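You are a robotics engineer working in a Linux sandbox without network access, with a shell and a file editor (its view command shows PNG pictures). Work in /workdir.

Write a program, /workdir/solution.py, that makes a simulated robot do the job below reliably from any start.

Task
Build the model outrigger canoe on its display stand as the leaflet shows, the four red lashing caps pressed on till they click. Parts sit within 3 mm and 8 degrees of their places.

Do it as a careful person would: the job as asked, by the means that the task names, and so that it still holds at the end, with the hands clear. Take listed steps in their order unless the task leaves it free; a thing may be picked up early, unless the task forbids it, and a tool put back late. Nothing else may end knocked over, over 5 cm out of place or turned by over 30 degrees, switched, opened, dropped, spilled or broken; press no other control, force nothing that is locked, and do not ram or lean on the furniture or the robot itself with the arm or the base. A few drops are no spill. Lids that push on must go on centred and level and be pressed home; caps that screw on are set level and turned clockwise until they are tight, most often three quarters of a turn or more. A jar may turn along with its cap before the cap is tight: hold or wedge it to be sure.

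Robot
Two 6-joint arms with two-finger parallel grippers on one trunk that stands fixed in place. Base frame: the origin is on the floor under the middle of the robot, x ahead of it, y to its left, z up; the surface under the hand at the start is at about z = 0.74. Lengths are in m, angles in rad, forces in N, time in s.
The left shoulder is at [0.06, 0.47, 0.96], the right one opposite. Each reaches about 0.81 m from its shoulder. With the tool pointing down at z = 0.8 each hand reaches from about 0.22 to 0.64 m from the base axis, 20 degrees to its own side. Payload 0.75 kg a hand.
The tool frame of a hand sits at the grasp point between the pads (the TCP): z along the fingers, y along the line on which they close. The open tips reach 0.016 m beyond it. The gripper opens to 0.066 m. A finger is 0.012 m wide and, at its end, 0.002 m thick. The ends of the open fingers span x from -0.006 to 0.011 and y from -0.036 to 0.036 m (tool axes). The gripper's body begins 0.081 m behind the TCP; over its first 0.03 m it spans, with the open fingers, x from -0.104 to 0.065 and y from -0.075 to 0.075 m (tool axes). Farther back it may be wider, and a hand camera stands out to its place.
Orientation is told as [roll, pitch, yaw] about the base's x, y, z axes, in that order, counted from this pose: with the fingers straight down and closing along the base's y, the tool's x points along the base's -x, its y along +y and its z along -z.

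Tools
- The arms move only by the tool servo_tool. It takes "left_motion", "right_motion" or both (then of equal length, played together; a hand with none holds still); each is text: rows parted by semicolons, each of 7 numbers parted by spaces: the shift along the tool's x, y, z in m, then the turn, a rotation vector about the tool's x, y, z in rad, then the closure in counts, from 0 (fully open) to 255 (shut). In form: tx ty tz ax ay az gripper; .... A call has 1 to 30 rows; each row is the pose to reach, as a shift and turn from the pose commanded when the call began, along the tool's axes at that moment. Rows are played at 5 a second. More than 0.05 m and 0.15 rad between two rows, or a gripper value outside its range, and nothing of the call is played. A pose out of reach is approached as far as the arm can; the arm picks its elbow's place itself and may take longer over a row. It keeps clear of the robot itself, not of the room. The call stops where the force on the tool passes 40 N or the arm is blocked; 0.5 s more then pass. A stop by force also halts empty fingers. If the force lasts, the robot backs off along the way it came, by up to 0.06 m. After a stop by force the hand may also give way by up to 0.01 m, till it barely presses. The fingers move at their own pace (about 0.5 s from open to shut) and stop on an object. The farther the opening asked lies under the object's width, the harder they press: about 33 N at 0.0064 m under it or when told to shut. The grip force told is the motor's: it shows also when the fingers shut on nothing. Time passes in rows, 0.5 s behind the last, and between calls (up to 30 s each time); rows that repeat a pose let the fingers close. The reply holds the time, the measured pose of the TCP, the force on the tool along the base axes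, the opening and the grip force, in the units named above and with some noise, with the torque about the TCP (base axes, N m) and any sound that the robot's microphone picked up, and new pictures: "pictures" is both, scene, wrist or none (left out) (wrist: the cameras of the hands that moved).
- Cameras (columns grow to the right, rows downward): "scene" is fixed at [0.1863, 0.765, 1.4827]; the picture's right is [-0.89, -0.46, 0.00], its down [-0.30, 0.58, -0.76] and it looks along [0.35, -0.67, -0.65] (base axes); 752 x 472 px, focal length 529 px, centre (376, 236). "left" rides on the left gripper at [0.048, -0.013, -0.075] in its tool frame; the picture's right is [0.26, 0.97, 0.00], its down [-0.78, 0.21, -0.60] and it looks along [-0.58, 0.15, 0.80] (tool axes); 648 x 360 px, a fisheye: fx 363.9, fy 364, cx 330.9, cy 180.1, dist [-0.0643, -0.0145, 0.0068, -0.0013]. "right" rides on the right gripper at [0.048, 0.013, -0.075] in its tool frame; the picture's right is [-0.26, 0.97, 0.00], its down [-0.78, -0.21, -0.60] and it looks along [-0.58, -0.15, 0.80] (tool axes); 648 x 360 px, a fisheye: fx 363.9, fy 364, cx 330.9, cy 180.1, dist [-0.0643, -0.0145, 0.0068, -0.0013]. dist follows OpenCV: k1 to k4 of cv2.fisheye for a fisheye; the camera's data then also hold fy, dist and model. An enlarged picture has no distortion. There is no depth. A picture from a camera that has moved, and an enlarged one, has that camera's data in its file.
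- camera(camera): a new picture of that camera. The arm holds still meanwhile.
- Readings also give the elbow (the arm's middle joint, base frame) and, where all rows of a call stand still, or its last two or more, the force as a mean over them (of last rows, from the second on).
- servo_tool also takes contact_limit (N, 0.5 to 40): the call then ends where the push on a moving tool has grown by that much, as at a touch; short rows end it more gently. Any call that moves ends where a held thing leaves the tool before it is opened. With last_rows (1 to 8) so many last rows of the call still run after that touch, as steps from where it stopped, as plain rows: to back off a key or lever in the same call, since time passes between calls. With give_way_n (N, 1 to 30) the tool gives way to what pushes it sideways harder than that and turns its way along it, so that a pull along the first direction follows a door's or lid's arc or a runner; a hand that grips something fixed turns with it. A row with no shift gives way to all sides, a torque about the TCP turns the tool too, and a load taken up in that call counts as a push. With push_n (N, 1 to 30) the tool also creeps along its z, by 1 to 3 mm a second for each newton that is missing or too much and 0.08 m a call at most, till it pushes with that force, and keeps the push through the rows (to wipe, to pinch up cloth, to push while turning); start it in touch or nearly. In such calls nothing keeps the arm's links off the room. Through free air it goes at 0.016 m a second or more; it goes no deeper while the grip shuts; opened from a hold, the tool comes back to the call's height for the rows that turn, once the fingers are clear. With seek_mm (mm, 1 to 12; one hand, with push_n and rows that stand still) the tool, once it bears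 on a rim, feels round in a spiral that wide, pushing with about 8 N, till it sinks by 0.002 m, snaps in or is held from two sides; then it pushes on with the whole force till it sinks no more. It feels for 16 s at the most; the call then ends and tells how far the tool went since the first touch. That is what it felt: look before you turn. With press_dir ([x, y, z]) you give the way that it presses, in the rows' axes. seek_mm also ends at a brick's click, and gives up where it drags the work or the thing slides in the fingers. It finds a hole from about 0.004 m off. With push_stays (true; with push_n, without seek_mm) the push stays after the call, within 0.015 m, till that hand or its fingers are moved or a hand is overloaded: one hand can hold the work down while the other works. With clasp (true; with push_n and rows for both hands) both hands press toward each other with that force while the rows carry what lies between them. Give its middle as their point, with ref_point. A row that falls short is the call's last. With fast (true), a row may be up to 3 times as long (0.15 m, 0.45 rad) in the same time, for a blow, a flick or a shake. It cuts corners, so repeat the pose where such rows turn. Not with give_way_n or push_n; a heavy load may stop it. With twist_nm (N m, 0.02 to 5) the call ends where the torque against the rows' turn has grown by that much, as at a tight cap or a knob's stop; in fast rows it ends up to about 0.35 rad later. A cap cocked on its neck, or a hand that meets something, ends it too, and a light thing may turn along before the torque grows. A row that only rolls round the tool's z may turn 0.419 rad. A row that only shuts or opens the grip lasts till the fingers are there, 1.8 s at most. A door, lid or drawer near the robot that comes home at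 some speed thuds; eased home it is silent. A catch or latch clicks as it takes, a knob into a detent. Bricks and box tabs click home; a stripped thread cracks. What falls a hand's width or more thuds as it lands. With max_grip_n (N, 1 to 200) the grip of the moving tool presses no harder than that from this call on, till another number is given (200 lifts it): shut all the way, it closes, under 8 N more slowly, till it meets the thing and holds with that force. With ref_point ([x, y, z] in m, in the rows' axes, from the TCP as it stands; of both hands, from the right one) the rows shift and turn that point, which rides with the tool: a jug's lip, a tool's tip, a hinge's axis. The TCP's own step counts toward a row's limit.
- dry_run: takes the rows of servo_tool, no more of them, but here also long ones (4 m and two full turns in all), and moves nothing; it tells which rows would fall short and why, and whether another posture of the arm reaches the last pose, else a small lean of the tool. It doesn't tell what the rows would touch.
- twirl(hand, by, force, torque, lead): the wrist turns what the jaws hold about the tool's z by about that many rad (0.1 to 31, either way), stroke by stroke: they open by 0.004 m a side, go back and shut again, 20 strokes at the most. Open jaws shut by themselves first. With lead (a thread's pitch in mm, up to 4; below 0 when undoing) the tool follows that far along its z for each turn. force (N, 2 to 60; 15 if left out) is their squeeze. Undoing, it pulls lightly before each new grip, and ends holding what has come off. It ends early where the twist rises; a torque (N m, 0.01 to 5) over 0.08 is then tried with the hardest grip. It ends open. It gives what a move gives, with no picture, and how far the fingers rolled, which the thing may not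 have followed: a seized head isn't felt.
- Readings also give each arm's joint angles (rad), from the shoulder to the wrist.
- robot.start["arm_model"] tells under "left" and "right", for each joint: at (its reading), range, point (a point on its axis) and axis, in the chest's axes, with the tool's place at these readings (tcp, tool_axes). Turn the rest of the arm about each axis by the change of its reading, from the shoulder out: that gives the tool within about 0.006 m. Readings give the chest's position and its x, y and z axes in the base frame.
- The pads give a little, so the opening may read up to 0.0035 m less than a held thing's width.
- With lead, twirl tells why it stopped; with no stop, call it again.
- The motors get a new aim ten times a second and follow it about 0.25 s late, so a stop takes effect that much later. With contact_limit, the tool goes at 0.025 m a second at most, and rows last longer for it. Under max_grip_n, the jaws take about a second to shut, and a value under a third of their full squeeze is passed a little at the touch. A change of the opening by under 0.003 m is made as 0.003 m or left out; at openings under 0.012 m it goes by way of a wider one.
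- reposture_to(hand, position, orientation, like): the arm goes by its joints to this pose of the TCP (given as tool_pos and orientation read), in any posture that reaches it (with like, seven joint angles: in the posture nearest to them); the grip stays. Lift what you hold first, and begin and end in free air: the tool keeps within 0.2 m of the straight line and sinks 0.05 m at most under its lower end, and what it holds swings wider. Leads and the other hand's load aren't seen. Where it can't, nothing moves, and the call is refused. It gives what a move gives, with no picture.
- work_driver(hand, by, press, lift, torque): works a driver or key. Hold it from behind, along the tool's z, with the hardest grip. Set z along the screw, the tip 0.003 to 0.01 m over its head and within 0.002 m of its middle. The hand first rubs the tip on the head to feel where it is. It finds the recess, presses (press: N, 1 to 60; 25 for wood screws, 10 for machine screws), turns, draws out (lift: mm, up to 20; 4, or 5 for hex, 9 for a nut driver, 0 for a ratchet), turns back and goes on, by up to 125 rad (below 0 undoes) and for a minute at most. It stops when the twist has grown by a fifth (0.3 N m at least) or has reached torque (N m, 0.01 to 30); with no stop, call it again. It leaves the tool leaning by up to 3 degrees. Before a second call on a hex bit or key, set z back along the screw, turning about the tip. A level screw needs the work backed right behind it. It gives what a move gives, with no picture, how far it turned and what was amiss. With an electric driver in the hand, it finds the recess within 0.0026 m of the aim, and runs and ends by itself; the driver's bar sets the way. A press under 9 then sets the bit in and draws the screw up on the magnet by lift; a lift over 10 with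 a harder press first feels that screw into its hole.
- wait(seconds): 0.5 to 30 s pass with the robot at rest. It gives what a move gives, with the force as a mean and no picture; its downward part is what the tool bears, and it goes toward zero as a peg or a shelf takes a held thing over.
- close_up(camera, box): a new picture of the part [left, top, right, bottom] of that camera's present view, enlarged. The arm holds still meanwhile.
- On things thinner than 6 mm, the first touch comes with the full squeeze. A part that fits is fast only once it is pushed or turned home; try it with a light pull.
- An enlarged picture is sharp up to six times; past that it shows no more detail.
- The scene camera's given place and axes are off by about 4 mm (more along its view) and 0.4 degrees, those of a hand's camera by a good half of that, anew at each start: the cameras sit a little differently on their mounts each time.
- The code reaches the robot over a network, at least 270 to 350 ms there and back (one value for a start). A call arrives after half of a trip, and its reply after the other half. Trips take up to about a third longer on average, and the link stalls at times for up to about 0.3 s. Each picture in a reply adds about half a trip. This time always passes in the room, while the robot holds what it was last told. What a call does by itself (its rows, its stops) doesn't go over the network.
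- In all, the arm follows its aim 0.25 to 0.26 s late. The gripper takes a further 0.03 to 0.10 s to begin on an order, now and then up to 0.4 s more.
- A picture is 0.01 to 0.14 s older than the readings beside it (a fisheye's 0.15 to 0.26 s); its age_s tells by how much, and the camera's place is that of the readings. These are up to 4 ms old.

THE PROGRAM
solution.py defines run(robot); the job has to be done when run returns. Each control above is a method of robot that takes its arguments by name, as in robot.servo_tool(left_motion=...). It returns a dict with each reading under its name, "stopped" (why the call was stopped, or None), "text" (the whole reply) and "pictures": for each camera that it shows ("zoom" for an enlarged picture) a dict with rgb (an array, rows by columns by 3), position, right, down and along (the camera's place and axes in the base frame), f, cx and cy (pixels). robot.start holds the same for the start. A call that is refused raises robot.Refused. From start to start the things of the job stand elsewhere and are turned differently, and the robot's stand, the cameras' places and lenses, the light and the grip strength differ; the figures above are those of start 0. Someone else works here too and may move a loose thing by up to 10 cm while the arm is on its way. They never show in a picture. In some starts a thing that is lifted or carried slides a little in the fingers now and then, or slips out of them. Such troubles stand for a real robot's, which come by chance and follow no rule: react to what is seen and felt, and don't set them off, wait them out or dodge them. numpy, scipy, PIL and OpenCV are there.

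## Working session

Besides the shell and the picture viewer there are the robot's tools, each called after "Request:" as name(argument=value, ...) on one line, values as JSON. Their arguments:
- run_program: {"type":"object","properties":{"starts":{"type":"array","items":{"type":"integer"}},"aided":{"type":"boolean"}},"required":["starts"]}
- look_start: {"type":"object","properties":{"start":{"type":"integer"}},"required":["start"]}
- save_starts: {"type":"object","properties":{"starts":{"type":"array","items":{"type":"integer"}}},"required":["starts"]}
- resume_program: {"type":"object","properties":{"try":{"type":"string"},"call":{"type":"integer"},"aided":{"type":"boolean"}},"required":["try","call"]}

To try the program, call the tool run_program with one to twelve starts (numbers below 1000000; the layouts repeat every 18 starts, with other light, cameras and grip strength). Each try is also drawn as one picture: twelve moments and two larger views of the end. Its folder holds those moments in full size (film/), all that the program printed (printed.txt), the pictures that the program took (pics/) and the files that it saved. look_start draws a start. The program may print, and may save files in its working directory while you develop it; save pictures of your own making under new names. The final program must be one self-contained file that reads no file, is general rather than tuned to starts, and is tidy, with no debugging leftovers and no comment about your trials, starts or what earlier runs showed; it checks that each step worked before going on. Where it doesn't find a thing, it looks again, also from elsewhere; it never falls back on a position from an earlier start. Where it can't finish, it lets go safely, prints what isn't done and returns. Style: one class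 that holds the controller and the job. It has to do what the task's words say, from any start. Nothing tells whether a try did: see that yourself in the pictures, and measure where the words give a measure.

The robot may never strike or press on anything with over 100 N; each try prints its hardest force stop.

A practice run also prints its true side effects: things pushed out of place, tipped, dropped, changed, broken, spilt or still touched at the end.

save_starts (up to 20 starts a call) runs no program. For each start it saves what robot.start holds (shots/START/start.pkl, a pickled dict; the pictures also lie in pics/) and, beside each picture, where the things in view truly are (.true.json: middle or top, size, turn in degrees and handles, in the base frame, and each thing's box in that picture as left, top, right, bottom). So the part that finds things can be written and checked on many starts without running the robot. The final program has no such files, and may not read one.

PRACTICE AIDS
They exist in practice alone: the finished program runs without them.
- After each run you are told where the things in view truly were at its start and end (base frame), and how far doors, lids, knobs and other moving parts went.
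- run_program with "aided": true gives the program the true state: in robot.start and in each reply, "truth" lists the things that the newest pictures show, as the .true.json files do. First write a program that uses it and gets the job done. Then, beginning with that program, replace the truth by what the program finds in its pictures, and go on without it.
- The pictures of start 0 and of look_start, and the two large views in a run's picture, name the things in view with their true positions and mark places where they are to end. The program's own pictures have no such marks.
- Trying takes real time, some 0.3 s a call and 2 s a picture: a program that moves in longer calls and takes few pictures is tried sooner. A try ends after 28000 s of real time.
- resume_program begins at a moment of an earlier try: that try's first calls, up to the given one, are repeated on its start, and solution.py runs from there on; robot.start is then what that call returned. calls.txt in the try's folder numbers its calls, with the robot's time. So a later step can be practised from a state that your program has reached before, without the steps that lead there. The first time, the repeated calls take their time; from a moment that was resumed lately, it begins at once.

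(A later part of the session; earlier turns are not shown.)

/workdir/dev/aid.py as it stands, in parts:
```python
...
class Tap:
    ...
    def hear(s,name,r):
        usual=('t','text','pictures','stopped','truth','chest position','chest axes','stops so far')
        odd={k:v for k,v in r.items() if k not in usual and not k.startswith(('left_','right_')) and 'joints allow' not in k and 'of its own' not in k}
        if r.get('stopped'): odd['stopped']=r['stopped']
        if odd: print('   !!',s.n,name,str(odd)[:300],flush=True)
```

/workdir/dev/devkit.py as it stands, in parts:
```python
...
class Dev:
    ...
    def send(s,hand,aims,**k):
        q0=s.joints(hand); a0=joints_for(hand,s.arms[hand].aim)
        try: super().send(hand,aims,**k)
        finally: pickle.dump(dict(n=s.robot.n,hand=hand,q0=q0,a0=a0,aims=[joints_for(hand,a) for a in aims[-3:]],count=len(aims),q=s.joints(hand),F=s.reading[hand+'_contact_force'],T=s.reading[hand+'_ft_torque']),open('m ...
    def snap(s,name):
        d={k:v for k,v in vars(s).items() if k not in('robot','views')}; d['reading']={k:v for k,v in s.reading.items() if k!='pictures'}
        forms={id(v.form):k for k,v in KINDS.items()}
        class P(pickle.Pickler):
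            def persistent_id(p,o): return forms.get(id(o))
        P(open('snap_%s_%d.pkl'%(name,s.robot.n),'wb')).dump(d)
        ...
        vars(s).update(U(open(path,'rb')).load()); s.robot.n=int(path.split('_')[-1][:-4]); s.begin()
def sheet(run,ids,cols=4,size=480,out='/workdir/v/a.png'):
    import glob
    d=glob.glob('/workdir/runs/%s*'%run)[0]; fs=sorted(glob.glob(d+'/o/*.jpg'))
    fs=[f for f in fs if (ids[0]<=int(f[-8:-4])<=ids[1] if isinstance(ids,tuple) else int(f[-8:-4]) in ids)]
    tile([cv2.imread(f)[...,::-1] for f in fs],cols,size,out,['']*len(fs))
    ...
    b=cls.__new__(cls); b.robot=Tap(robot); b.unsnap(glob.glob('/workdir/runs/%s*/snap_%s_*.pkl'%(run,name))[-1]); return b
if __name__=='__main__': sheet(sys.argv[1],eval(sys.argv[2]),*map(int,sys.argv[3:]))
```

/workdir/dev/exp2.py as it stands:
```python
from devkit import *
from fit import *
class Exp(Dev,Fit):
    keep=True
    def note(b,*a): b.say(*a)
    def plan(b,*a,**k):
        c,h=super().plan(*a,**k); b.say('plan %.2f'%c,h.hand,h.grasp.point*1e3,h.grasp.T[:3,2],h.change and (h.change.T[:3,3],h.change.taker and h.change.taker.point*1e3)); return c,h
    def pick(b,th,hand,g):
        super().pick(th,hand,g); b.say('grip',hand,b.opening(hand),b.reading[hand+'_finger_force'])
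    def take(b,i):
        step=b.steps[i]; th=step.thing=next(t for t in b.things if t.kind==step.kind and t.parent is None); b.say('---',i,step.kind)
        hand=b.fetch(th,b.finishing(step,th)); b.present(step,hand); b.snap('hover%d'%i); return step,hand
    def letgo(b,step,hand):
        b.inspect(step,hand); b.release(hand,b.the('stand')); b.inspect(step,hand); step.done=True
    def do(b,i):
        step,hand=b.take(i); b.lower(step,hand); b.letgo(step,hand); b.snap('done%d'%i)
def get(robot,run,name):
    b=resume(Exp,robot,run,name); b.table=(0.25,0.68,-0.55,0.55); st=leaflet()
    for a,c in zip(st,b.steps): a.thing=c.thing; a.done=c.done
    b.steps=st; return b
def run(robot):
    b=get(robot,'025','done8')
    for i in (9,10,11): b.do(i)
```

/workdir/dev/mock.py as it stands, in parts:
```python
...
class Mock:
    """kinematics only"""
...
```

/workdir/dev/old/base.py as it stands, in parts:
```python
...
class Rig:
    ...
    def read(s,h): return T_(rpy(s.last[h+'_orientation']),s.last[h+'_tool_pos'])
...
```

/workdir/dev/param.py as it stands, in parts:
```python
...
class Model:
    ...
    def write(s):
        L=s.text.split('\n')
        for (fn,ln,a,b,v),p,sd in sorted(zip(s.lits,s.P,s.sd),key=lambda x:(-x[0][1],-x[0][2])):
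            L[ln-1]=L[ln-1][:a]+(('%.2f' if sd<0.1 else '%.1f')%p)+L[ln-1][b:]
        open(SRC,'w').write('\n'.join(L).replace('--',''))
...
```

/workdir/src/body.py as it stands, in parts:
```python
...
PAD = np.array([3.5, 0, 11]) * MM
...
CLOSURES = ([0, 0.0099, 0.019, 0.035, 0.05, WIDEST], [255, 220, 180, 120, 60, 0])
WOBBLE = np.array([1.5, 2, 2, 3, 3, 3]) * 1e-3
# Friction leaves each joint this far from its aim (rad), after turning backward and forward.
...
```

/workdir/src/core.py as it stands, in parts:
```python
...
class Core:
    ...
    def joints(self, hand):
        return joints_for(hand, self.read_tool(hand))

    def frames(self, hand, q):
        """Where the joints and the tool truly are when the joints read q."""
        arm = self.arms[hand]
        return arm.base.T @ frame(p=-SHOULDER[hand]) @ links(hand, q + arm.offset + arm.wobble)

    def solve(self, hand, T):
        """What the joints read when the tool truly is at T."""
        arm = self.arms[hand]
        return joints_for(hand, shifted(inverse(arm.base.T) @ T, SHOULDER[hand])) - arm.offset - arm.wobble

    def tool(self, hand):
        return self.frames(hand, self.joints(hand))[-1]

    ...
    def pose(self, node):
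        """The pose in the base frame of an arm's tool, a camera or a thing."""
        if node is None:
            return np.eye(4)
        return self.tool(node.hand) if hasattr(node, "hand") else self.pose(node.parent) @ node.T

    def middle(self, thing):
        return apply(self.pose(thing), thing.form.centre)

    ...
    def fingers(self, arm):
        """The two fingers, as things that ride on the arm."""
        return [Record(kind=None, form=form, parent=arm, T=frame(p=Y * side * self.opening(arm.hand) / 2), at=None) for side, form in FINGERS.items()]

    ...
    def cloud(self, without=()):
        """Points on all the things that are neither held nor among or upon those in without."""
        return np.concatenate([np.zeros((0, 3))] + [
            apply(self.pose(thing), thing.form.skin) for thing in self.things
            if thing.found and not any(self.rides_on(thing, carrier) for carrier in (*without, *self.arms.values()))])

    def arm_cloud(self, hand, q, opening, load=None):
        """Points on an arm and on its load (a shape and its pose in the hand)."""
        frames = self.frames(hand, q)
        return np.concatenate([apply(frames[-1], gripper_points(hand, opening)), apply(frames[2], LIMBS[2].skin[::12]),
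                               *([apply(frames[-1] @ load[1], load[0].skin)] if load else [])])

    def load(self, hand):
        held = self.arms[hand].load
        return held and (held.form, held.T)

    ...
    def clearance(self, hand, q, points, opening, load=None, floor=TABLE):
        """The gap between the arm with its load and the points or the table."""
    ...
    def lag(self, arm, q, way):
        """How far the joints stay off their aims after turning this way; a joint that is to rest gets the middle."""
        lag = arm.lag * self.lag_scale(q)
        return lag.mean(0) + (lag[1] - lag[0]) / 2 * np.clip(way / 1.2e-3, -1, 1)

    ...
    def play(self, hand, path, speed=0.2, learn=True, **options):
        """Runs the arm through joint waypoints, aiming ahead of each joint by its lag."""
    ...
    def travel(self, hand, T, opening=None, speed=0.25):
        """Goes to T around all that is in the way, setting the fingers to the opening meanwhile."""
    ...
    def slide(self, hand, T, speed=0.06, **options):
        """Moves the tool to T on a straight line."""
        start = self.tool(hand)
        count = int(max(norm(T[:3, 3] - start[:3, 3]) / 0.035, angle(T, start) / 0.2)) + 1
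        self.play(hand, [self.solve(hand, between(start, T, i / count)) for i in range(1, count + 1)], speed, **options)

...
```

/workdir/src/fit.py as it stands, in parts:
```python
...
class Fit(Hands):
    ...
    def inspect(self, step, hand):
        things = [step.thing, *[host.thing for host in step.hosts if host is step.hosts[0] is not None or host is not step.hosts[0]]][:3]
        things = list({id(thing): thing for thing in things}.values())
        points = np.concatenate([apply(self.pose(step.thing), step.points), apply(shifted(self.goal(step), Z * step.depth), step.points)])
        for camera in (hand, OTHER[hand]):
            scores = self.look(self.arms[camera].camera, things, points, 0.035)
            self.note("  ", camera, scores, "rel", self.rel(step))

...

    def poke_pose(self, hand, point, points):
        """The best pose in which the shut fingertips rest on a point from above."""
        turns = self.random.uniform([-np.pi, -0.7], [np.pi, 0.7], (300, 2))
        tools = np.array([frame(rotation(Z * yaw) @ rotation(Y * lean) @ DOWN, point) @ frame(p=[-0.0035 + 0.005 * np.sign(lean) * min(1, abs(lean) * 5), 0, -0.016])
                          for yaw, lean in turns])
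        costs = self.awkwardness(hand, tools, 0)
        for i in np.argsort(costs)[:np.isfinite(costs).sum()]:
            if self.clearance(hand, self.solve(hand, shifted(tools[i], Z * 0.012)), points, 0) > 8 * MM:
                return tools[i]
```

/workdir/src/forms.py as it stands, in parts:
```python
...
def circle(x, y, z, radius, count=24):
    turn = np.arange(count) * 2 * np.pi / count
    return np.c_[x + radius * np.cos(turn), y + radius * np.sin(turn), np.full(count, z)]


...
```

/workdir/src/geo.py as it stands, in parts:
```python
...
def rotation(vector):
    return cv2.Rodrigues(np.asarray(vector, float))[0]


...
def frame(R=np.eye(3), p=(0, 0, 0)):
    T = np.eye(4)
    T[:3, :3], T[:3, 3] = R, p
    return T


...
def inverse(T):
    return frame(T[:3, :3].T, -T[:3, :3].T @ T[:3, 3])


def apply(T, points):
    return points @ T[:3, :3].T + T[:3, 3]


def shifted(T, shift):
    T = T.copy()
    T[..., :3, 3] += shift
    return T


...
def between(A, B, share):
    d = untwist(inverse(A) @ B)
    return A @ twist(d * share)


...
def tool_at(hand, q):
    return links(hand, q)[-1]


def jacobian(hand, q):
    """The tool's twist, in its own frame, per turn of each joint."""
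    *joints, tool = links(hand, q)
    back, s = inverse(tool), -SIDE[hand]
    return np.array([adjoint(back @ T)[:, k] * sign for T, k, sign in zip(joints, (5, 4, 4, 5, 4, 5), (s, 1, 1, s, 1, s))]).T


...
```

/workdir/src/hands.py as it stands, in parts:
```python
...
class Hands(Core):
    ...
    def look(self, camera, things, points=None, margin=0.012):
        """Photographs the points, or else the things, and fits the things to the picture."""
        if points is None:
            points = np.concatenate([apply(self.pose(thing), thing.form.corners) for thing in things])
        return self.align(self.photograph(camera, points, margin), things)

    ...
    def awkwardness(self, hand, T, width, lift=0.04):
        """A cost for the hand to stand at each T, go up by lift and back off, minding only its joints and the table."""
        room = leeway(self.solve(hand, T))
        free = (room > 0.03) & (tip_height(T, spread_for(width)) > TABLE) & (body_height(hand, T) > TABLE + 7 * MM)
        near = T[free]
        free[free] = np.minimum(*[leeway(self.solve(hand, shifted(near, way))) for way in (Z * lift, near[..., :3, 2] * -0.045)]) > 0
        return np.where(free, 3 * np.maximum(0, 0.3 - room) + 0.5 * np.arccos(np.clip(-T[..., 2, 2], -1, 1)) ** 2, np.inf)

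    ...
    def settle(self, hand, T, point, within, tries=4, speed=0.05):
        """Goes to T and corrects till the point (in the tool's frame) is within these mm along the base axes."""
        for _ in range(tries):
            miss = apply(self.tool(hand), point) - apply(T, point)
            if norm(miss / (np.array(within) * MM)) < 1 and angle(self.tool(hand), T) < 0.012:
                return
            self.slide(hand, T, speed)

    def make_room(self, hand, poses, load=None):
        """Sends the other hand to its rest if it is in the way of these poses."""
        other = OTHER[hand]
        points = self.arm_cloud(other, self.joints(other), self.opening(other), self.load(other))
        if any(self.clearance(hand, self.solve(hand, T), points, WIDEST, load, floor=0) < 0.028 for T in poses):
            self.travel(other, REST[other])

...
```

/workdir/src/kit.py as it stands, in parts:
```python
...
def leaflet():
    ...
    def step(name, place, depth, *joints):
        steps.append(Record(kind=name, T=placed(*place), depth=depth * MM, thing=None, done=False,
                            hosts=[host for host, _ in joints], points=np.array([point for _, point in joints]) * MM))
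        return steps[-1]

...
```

```bash
cd /workdir/dev && cat > t9.py <<'E'
from aid import *
import glob
def moves(pat):
    out=[]
    for p in sorted(glob.glob('/workdir/runs/%s/moves.pkl'%pat)):
        f=open(p,'rb')
        while True:
            try: out.append(pickle.load(f))
            except EOFError: break
    return out
if __name__=='__main__':
    M=moves('027*'); E=[];Tq=[]
    for m in M:
        h=m['hand']; T=tool_at(h,m['q']); J=jacobian(h,m['q']); w=np.r_[T[:3,:3].T@m['F'],T[:3,:3].T@m['T']]; Tq.append(J.T@w); E.append(m['q']-m['aims'][-1])
    E=np.array(E);Tq=np.array(Tq)
    for j in range(6):
        A=np.c_[E[:,j],np.ones(len(E))]; c=np.linalg.lstsq(A,Tq[:,j],rcond=None)[0]; print(j,'K %.1f bias %.2f res %.3f sd %.3f'%(*c,np.std(A@c-Tq[:,j]),Tq[:,j].std()),'e range',np.percentile(E[:,j]*1e3,[5,50,95]))
    from plot import plot
    im=np.full((600,1800,3),255,np.uint8)
    for j in range(6):
        x=E[:,j]; y=Tq[:,j]; px=((x-x.min())/np.ptp(x)*560+20+600*(j%3)).astype(int); py=(280-(y-y.min())/np.ptp(y)*260+300*(j//3)).astype(int)
        for a,b,m in zip(px,py,M): cv2.circle(im,(a,b),3,(0,0,255) if m['hand']=='right' else (255,0,0),-1)
        cv2.putText(im,'J%d e %.0f..%.0f tau %.2f..%.2f'%(j+1,x.min()*1e3,x.max()*1e3,y.min(),y.max()),(20+600*(j%3),20+300*(j//3)),0,0.6,(0,0,0))
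    cv2.imwrite('/workdir/v/a.png',im)
E
python t9.py
```

```text
0 K -3.5 bias -0.07 res 0.854 sd 0.854 e range [-5.134 -1.826  2.834]
1 K 65.2 bias -1.73 res 1.981 sd 2.426 e range [ 0.348  8.559 57.16 ]
2 K 307.9 bias -1.38 res 2.247 sd 3.754 e range [-12.225   1.971  15.312]
3 K 13.9 bias 0.01 res 0.393 sd 0.400 e range [-9.79   1.114  9.236]
4 K -2.5 bias -0.06 res 2.597 sd 2.597 e range [-8.429  1.965 12.193]
5 K -1.4 bias 0.00 res 0.053 sd 0.053 e range [-9.111 -0.959  8.062]
```

View /workdir/v/a.png

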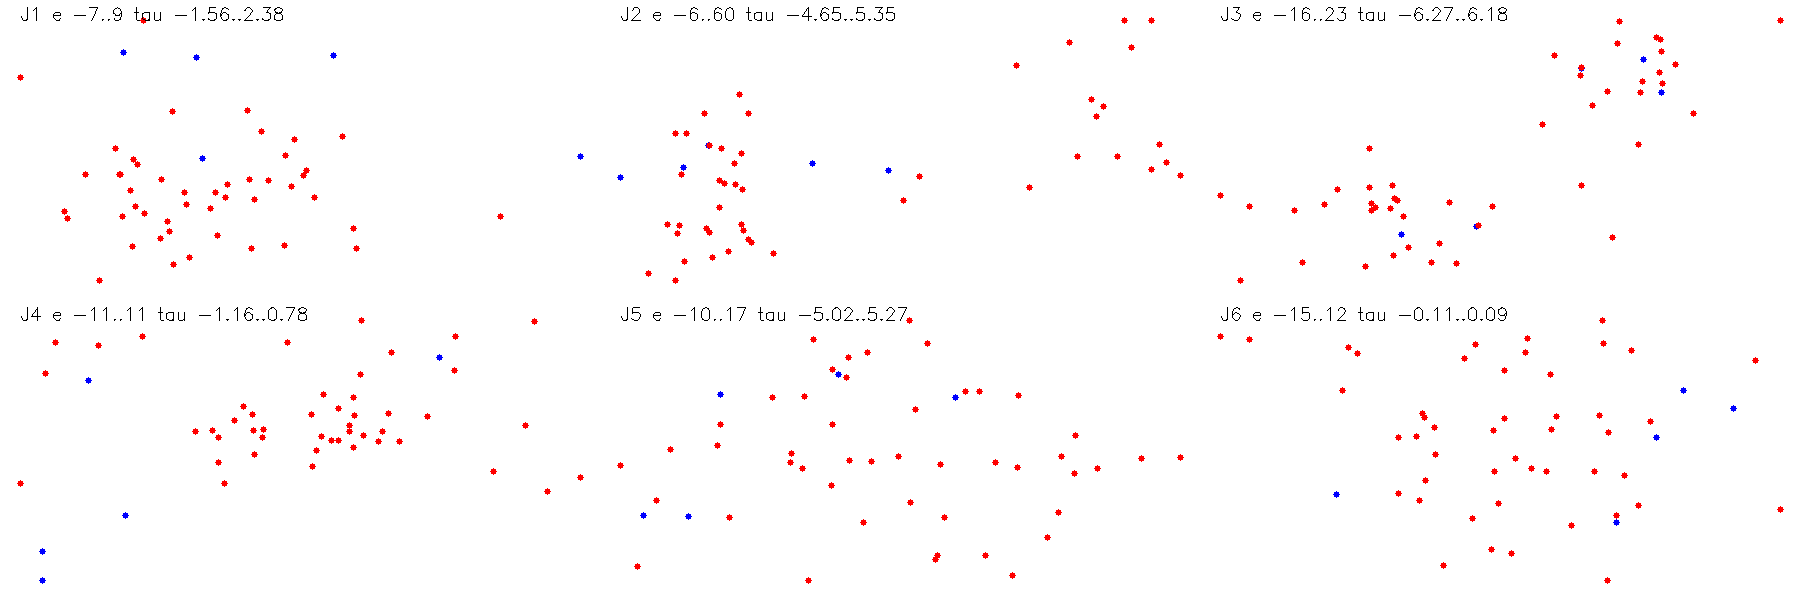

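```bash
cd /workdir && python - <<'E'
s=open('src/fit.py').read()
s=s[:s.index('    def poke_pose')]+'''    def poke_poses(self, hand, point, points):
        """Poses in which the shut fingertips rest on a point from above, the best first, each with its cost."""
        turns = self.random.uniform([-np.pi, -0.8, -0.5], [np.pi, 0.8, 0.5], (400, 3)) * np.c_[np.ones(400), self.random.random((400, 2)) ** 2]
        tools = np.array([frame(rotation(Z * yaw) @ rotation([roll, lean, 0]) @ DOWN, point) for yaw, lean, roll in turns])
        tools = np.array([T @ frame(p=np.array([-3.5 + np.clip(T[2, 0] * 15, -3, 3), 0, -16]) * MM) for T in tools])
        costs = self.awkwardness(hand, tools, 0)
        for i in np.argsort(costs)[:np.isfinite(costs).sum()]:
            if self.clearance(hand, self.solve(hand, shifted(tools[i], Z * 0.012)), points, 0) > 8 * MM:
                yield costs[i], tools[i]

    def lean_on(self, hand, q, force):
        """Pushes straight down from the posture q, by aiming each joint beyond it as its share of the force demands."""
        J = jacobian(hand, q + self.arms[hand].offset)
        push = -force * self.frames(hand, q)[-1][2, :3]
        self.play(hand, [q + J.T @ np.r_[push, np.cross(PAD + Z * 0.005, push)] / STIFFNESS], 0.1, learn=False)

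    def press(self, steps):
        """Presses home the two caps on the hull or on the float, with both hands so that it can't tip."""
        caps = dict(zip(HANDS, sorted(steps, key=lambda step: -self.middle(step.thing)[1])))
        tops = {hand: apply(self.pose(step.thing), Z * 0.016) for hand, step in caps.items()}
        points, pairs = self.cloud(), []
        for cost, T in itertools.islice(self.poke_poses("left", tops["left"], points), 25):
            busy = np.concatenate([self.arm_cloud("left", self.solve("left", shifted(T, Z * z)), 0.03) for z in (-0.01, 0.03)])
            for more, W in itertools.islice(self.poke_poses("right", tops["right"], points), 25):
                if self.clearance("right", self.solve("right", W), busy, 0.02) > 0.025:
                    pairs.append((cost + more, {"left": T, "right": W}))
                    break
            if len(pairs) > 3:
                break
        poses = min(pairs, key=lambda pair: pair[0])[1]
        self.make_room("left", [poses["left"], shifted(poses["left"], Z * 0.03)])
        touch = {}
        for hand, step in caps.items():
            T = inverse(self.pose(step.thing)) @ poses[hand]
            self.travel(hand, shifted(poses[hand], Z * 0.025), 0)
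            self.note(self.look(self.arms[hand].camera, [step.thing, step.hosts[0].thing, *self.fingers(self.arms[hand])], self.middle(step.thing), 0.04))
            self.settle(hand, shifted(self.pose(step.thing) @ T, Z * 0.004), PAD, [1.2, 1.2, 2])
            touch[hand] = self.solve(hand, self.pose(step.thing) @ T)
        self.snap("hoverpress")
        for force in (3, 8, 13, 18, 22, 26, 30):
            for hand in HANDS:
                self.lean_on(hand, touch[hand], force)
                self.note(hand, force, ((self.tool(hand) - self.frames(hand, touch[hand])[-1])[:3, 3] * 1e3).round(1), self.reading[hand + "_contact_force"])
        for force in (12, 0):
            for hand in HANDS:
                self.lean_on(hand, touch[hand], force)
        for hand in HANDS:
            self.slide(hand, shifted(self.frames(hand, touch[hand])[-1], Z * 0.03))
'''
open('src/fit.py','w').write(s)
s=open('src/body.py').read()
s=s.replace("WOBBLE =","STIFFNESS = np.array([43, 265, 227, 10.4, 37, 10.4])\nWOBBLE =")
open('src/body.py','w').write(s)
s=open('dev/exp2.py').read()
s=s[:s.index('def run(robot)')]+'''def run(robot):
    b=get(robot,'027','done11')
    b.press(b.steps[8:10]); b.inspect(b.steps[8],'right'); b.snap('pressed1')
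    b.press(b.steps[10:12]); b.inspect(b.steps[10],'right'); b.snap('pressed2')
'''
open('dev/exp2.py','w').write(s)
E
cd dev; cat > t5.py <<'E'
import os; os.chdir('/tmp')
from mock import *
import importlib,sys
ex=importlib.import_module(sys.argv[1]); ex.Exp.sighted=lambda *a,**k:None; ex.Exp.keep=False
_get=ex.get
def get(robot,*a):
    b=_get(robot,*a); robot.r.update(b.reading); robot.aim={h:b.arms[h].aim for h in HANDS}; b.r=robot
    g=b.grip
    def grip(hand,o,**k):
        g(hand,o,**k)
        if o==0: b.reading[hand+'_grip_width']=b.want
    p=b.pick
    def pick(th,hand,gr): b.want=gr.width; p(th,hand,gr)
    b.grip=grip; b.pick=pick; b.snap=lambda n:None; return b
ex.get=get; ex.run(Mock(4))
E
time python t5.py exp2 | tail -5
```

```text
   !! 466 servo_tool {'arm_model': {'left': {'at': [0.87773, 0.13893, 0.0, 1.44199, -0.0007, 1.57237, 0.87598], 'range': [[-3.05433, 3.05433], [-1.81514, 1.22173], [0.0, 0.0], [0.03491, 3.10669], [-3.05433, 3.05433], [-1.8326, 2.19911], [-3.05433, 3.05433]], 'point': [[0.06, 0.47, -0.048], [0.06, 0.47, 0.0], [0.06, 0.47
   !! 467 servo_tool {'arm_model': {'left': {'at': [0.87773, 0.13893, 0.0, 1.44199, -0.0007, 1.57237, 0.87598], 'range': [[-3.05433, 3.05433], [-1.81514, 1.22173], [0.0, 0.0], [0.03491, 3.10669], [-3.05433, 3.05433], [-1.8326, 2.19911], [-3.05433, 3.05433]], 'point': [[0.06, 0.47, -0.048], [0.06, 0.47, 0.0], [0.06, 0.47
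   !! 468 servo_tool {'arm_model': {'left': {'at': [0.87773, 0.13893, 0.0, 1.44199, -0.0007, 1.57237, 0.87598], 'range': [[-3.05433, 3.05433], [-1.81514, 1.22173], [0.0, 0.0], [0.03491, 3.10669], [-3.05433, 3.05433], [-1.8326, 2.19911], [-3.05433, 3.05433]], 'point': [[0.06, 0.47, -0.048], [0.06, 0.47, 0.0], [0.06, 0.47
[469 744s]    right [0. 0.] rel [-0.1  0.4  0.2 -0.2 -0.3 -0.9]
[470 744s]    left [nan  0.] rel [-0.1  0.4  0.2 -0.2 -0.3 -0.9]
real	0m6.201s
user	0m6.568s
sys	0m0.252s
```

Request:
resume_program(try="027_start4", call=402)

```text
start 4: the program crashed; ended at 691 s after 18 calls; force stops 1, the hardest at 40 N; side effects: canoe tie1 is still touched; canoe tie3 is still touched; picture: runs/028_start4/film.png
truly, at the start (base frame, m): canoe display stand middle [0.518, 0.05, 0.758], turned -90.0 degrees; canoe hull middle [0.317, 0.033, 0.769], turned -87.0 degrees; outrigger float middle [0.383, 0.076, 0.769], turned -91.0 degrees; outrigger boom middle [0.344, -0.452, 0.749], turned 105.0 degrees; outrigger boom middle [0.593, -0.148, 0.749], turned 71.0 degrees; canoe seat middle [0.425, -0.268, 0.751], turned -16.0 degrees; canoe seat middle [0.319, -0.254, 0.751], turned 146.0 degrees; canoe seat middle [0.404, -0.341, 0.751], turned -107.0 degrees; bamboo platform middle [0.531, -0.435, 0.753], turned -66.0 degrees; tiki figure middle [0.43, 0.246, 0.764], turned -78.0 degrees; little drum middle [0.305, 0.273, 0.755], turned 162.0 degrees; carved prow middle [0.515, 0.229, 0.746], turned 158.0 degrees; tall stern post middle [0.46, 0.462, 0.791], turned -90.0 degrees; paddle middle [0.385, 0.45, 0.799], turned -90.0 degrees; paddle middle [0.385, 0.37, 0.799], turned -90.0 degrees; large beige sail middle [0.56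, 0.443, 0.873], turned -90.0 degrees
truly, at the end (base frame, m): canoe display stand middle [0.371, 0.038, 0.758], turned -89.0 degrees; canoe hull middle [0.425, 0.039, 0.791], turned -89.0 degrees; outrigger float middle [0.309, 0.036, 0.791], turned -89.0 degrees; outrigger boom middle [0.369, -0.047, 0.811], turned 91.0 degrees; outrigger boom middle [0.365, 0.123, 0.811], turned -89.0 degrees; canoe seat middle [0.426, -0.007, 0.799], turned -89.0 degrees; canoe seat middle [0.425, 0.04, 0.799], turned 91.0 degrees; canoe seat middle [0.424, 0.086, 0.799], turned -89.0 degrees; bamboo platform middle [0.531, -0.435, 0.753], turned -66.0 degrees; tiki figure middle [0.397, 0.253, 0.751], turned -100.0 degrees; little drum middle [0.305, 0.273, 0.755], turned 162.0 degrees; carved prow middle [0.515, 0.229, 0.746], turned 158.0 degrees; large beige sail middle [0.56, 0.443, 0.873], turned -90.0 degrees; small red sail middle [0.56, 0.326, 0.844], turned -90.0 degrees; red lashing cap middle [0.311, -0.049, 0.821], turned -81.0 degrees; red lashing cap middle [0.426, -0.046, 0.82], turned 46.0 degrees
[405 664s] [0.767 0.808 0.466 0.31 ]
[410 678s] [0.835 0.815 0.211 0.502]
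[413 683s] left 3 [ 1.9 -0.7  2. ] [8.0, -5.5, 13.3]
[414 684s] right 3 [ 0.3 -0.   3.1] [14.2, 13.8, 17.2]
[415 685s] left 8 [ 1.9 -0.9  1.7] [10.9, -7.5, 17.3]
[416 686s] right 8 [-0.  -0.1  3.1] [5.9, 6.4, 19.5]
   !! 417 servo_tool {'heard': 'snap'}
[417 687s] left 13 [1.1 0.6 1.2] [15.1, -13.4, 20.1]
   !! 418 servo_tool {'heard': 'snap'}
[418 688s] right 13 [-0.4 -0.4  2.5] [10.8, 11.3, 24.9]
[419 690s] left 18 [1.  0.7 1.1] [9.8, -8.7, 25.0]
   !! 420 servo_tool {'stopped in row 3 (right hand)': 'the force on the tool passed its limit at 40 N (the readings are from after the stop); the commanded pose is now the measured one', 'stopped': 'stopped in row 3 (right hand): the force on the tool passed its limit at 40 N (the readings are from after the stop); the
Traceback (most recent call last):
  File "/workdir/dev/exp2.py", line 23, in run
    b.press(b.steps[8:10]); b.inspect(b.steps[8],'right'); b.snap('pressed1')
    ~~~~~~~^^^^^^^^^^^^^^^
  File "/workdir/src/fit.py", line 129, in press
    self.lean_on(hand, touch[hand], force)
    ~~~~~~~~~~~~^^^^^^^^^^^^^^^^^^^^^^^^^^
  File "/workdir/src/fit.py", line 102, in lean_on
    self.play(hand, [q + J.T @ np.r_[push, np.cross(PAD + Z * 0.005, push)] / STIFFNESS], 0.1, learn=False)
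    ~~~~~~~~~^^^^^^^^^^^^^^^^^^^^^^^^^^^^^^^^^^^^^^^^^^^^^^^^^^^^^^^^^^^^^^^^^^^^^^^^^^^^^^^^^^^^^^^^^^^^^^
  File "/workdir/src/core.py", line 360, in play
    self.send(hand, [tool_at(hand, q) for q in aims], **options)
    ~~~~~~~~~^^^^^^^^^^^^^^^^^^^^^^^^^^^^^^^^^^^^^^^^^^^^^^^^^^^
  File "/workdir/dev/devkit.py", line 19, in send
    try: super().send(hand,aims,**k)
         ~~~~~~~~~~~~^^^^^^^^^^^^^^^
  File "/workdir/src/core.py", line 351, in send
    raise Setback("the %s hand was stopped: %s" % (hand, self.reading["stopped"] or "out of reach"))
core.Setback: the right hand was stopped: stopped in row 3 (right hand): the force on the tool passed its limit at 40 N (the readings are from after the stop); the commanded pose is now the measured one
```

```bash
cd /workdir
python - <<'E'
s=open('src/fit.py').read()
s=s.replace('''        self.play(hand, [q + J.T @ np.r_[push, np.cross(PAD + Z * 0.005, push)] / STIFFNESS], 0.1, learn=False)
''','''        aim = q + J.T @ np.r_[push, np.cross(PAD + Z * 0.005, push)] / STIFFNESS - self.lag(self.arms[hand], q, np.eye(6)[1])
        self.send(hand, [between(self.arms[hand].aim, tool_at(hand, aim), share) for share in (0.5, 1, 1)])
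''')
a=s.index('            touch[hand] = self.solve(hand, self.pose(step.thing) @ T)')
s=s[:a]+'''            touch[hand] = self.pose(step.thing) @ T
        self.snap("hoverpress")
        for hand in HANDS:
            self.slide(hand, touch[hand], 0.03, learn=False)
        touch, forces = {hand: self.joints(hand) for hand in HANDS}, dict.fromkeys(HANDS, 0)
        for force in (5, 10, 14, 18, 22, 26, 30):
            for hand, step in caps.items():
                if not all(step.clicked for step in steps) and (not step.clicked or forces[hand] < 0.5 * force):
                    forces[hand] = force
                    self.lean_on(hand, touch[hand], force)
                    step.clicked |= "heard" in self.reading
                    self.note(hand, force, ((self.tool(hand) - self.frames(hand, touch[hand])[-1])[:3, 3] * 1e3).round(1), self.reading[hand + "_contact_force"])
        for share in (0.4, 0):
            for hand in sorted(HANDS, key=forces.get, reverse=True):
                self.lean_on(hand, touch[hand], share * forces[hand])
        for hand in HANDS:
            self.slide(hand, shifted(self.frames(hand, touch[hand])[-1], Z * 0.03))
'''
s=s.replace("self.settle(hand, shifted(self.pose(step.thing) @ T, Z * 0.004), PAD, [1.2, 1.2, 2])","self.settle(hand, shifted(self.pose(step.thing) @ T, Z * 0.006), PAD, [1.2, 1.2, 2])")
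open('src/fit.py','w').write(s)
s=open('src/kit.py').read()
s=s.replace("thing=None, done=False,","thing=None, done=False, clicked=False,")
open('src/kit.py','w').write(s)
s=open('dev/aid.py').read()
s=s.replace("'stops so far')","'stops so far','arm_model')")
open('dev/aid.py','w').write(s)
s=open('dev/exp2.py').read()
s+='''    b.do(12); b.do(14)
'''
open('dev/exp2.py','w').write(s)
E
cd dev; time python t5.py exp2 | tail -3
```

```text
[535 856s]    right [0. 0.] rel [ 0.1  1.1  0.  -0.1 -0.3  0.2]
[538 859s]    left [0. 0.] rel [ 0.1  1.1  0.  -0.1 -0.3  0.2]
[539 859s]    right [0. 0.] rel [ 0.1  1.1  0.  -0.1 -0.3  0.2]
real	0m12.492s
user	0m14.394s
sys	0m0.529s
```

Request:
resume_program(try="027_start4", call=402)

```text
start 4: the program ran to its end; ended at 871 s after 122 calls; force stops 0; side effects: none; picture: runs/029_start4/film.png
truly, at the start (base frame, m): canoe display stand middle [0.518, 0.05, 0.758], turned -90.0 degrees; canoe hull middle [0.317, 0.033, 0.769], turned -87.0 degrees; outrigger float middle [0.383, 0.076, 0.769], turned -91.0 degrees; outrigger boom middle [0.344, -0.452, 0.749], turned 105.0 degrees; outrigger boom middle [0.593, -0.148, 0.749], turned 71.0 degrees; canoe seat middle [0.425, -0.268, 0.751], turned -16.0 degrees; canoe seat middle [0.319, -0.254, 0.751], turned 146.0 degrees; canoe seat middle [0.404, -0.341, 0.751], turned -107.0 degrees; bamboo platform middle [0.531, -0.435, 0.753], turned -66.0 degrees; tiki figure middle [0.43, 0.246, 0.764], turned -78.0 degrees; little drum middle [0.305, 0.273, 0.755], turned 162.0 degrees; carved prow middle [0.515, 0.229, 0.746], turned 158.0 degrees; tall stern post middle [0.46, 0.462, 0.791], turned -90.0 degrees; paddle middle [0.385, 0.45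, 0.799], turned -90.0 degrees; paddle middle [0.385, 0.37, 0.799], turned -90.0 degrees; large beige sail middle [0.56, 0.443, 0.873], turned -90.0 degrees
truly, at the end (base frame, m): canoe display stand middle [0.371, 0.038, 0.758], turned -89.0 degrees; canoe hull middle [0.426, 0.039, 0.791], turned -88.0 degrees; outrigger float middle [0.31, 0.036, 0.791], turned -88.0 degrees; outrigger boom middle [0.371, -0.047, 0.811], turned 91.0 degrees; outrigger boom middle [0.366, 0.123, 0.811], turned -89.0 degrees; canoe seat middle [0.428, -0.007, 0.799], turned -88.0 degrees; canoe seat middle [0.427, 0.04, 0.799], turned 92.0 degrees; canoe seat middle [0.425, 0.086, 0.799], turned -88.0 degrees; bamboo platform middle [0.368, 0.038, 0.821], turned 92.0 degrees; tiki figure middle [0.397, 0.253, 0.751], turned -100.0 degrees; little drum middle [0.369, 0.003, 0.836], turned 166.0 degrees; carved prow middle [0.515, 0.229, 0.746], turned 158.0 degrees; tall stern post middle [0.46, 0.462, 0.791], turned -90.0 degrees; paddle middle [0.385, 0.45, 0.799], turned -90.0 degrees; paddle middle [0.385, 0.37, 0.799], turned -90.0 degrees; large beige sail middle [0.56, 0.443, 0.873], turned -90.0 degrees
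[7.4, 9.5, 21.5]
   !! 451 servo_tool {'heard': 'snap'}
[451 742s] left 18 [ 0.4  0.2 -0.9] [3.4, -4.5, 19.1]
   !! 452 servo_tool {'heard': 'snap'}
[452 743s] right 18 [ 0.1  0.1 -1.4] [2.6, 4.6, 19.5]
[459 752s]    right [0.8   0.712] rel [-0.5  0.1  0.1 -1.2  1.2 -1. ]
[460 752s]    left [  nan 0.752] rel [-0.5  0.1  0.1 -1.2  1.2 -1. ]
[460 752s] --- 12 platform
[460 752s] plan 0.52 right [20.  0.  6.] [-0.208  0.    -0.978] None
[466 763s] grip right 0.0449 23.1
[472 787s]    right [0.823 0.78  0.792] rel [-0.8 -3.5 24.   0.3 -0.6 -0.3]
[473 787s]    left [0.766 0.697 0.709] rel [-0.8 -2.9 24.8  1.3 -0.3 -0.3]
[475 790s]    right [0.82  0.785 0.77 ] rel [-0.4  0.3 13.4 -0.2  0.  -0. ]
[476 790s]    left [0.762 0.704 0.672] rel [-0.4  0.8 13.8 -0.   0.1 -0. ]
[480 796s] hover [ 1.  -1.1 12.3 -0.2 -0.2  0.1]
[481 797s]   down 6.2 [ 1.3 -1.5  3.8 -0.4 -0.4  0.1] [-0.7, -0.9, 4.2]
[482 798s]   down 2.2 [ 0.6 -0.3  1.2 -0.   0.   0.1] [8.0, 9.0, 9.0]
[483 799s]   down -1.8 [-0.8  0.6  1.4  0.2  0.4 -0.1] [-12.4, -16.2, 5.1]
[484 802s]   wiggle 1 [-0.3  0.5  1.1  0.4  0.3  0. ] [17.1, 20.5, -1.7]
[485 805s]   wiggle 1.8 [-1.   0.7  1.   0.4  0.2  0.1] [17.6, 20.4, -1.7]
[486 808s]   wiggle 2.6 [-0.9  0.6  1.   0.2  0.1  0.2] [17.0, 21.4, -1.6]
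[487 808s]    right [0.845 0.717 0.764] rel [-0.6  0.3  0.8  0.2  0.   0.3]
[488 808s]    left [0.754 0.638 0.71 ] rel [-0.6  0.3  0.7  0.3  0.1  0.3]
[491 813s]    right [0.84  0.746 0.758] rel [-0.7 -0.1  1.   0.  -0.4  0.3]
[492 813s]    left [0.779 0.664 0.66 ] rel [-0.6 -0.   0.7  0.7  0.1  0.2]
[492 813s] --- 14 drum
[492 813s] plan 0.13 left [ 0.  0. 19.] [ 0.  0. -1.] None
[500 833s] grip left 0.0223 22.7
[505 851s]    left [0.772 0.769] rel [-1.4  0.2 26.4 -0.4  0.4 -0.1]
[506 851s]    right [0.691 0.716] rel [-1.2 -0.1 26.4 -0.2  0.4 -0.1]
[511 857s]    left [0.766 0.783] rel [-0.3 -0.6 11.7 -0.3  0.2 -0.1]
[512 857s]    right [0.698 0.738] rel [-0.  -0.7 11.6 -0.2  0.1 -0. ]
[515 862s] hover [ 0.4  0.1 13.8 -0.   0.   0. ]
[516 863s]   down 7.0 [ 0.  -0.   5.7 -0.   0.   0. ] [2.4, -4.4, 6.0]
[517 864s]   down 3.0 [ 0.  -0.1  2.1 -0.   0.   0. ] [2.2, -5.1, 5.8]
[518 865s]   down -1.0 [-0.2  0.1  0.4 -0.   0.   0.1] [6.4, -9.9, 12.3]
[519 865s]    left [0.766 0.792] rel [-0.2 -0.1  0.4 -0.3  0.1  0.1]
[520 865s]    right [0.697 0.736] rel [-0.1 -0.2  0.5 -0.3  0.   0.1]
[523 870s]    left [0.774 0.761] rel [-0.2 -0.1  1.  -0.8 -0.1 -0. ]
[524 870s]    right [0.72  0.743] rel [-0.2 -0.3  0.9 -0.4  0.1 -0. ]
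```

```bash
cd /workdir; wc -l src/*.py dev/*.py; ls runs | tail -5
```

```text
    62 src/body.py
   393 src/core.py
   142 src/fit.py
    97 src/forms.py
   142 src/geo.py
   324 src/hands.py
   100 src/kit.py
   131 src/shapes.py
   166 src/sight.py
    41 dev/aid.py
    39 dev/devkit.py
    16 dev/draw.py
    72 dev/exp1.py
    25 dev/exp2.py
    21 dev/mock.py
    80 dev/param.py
     5 dev/peek.py
    19 dev/plot.py
   131 dev/shapes0.py
    12 dev/sheet.py
    41 dev/survey.py
    31 dev/t1.py
    28 dev/t2.py
    12 dev/t3.py
    10 dev/t4.py
    15 dev/t5.py
    12 dev/t6.py
     2 dev/t7.py
    10 dev/t8.py
    24 dev/t9.py
    23 dev/tools.py
  2226 total
025_start4
026_start4
027_start4
028_start4
029_start4
```

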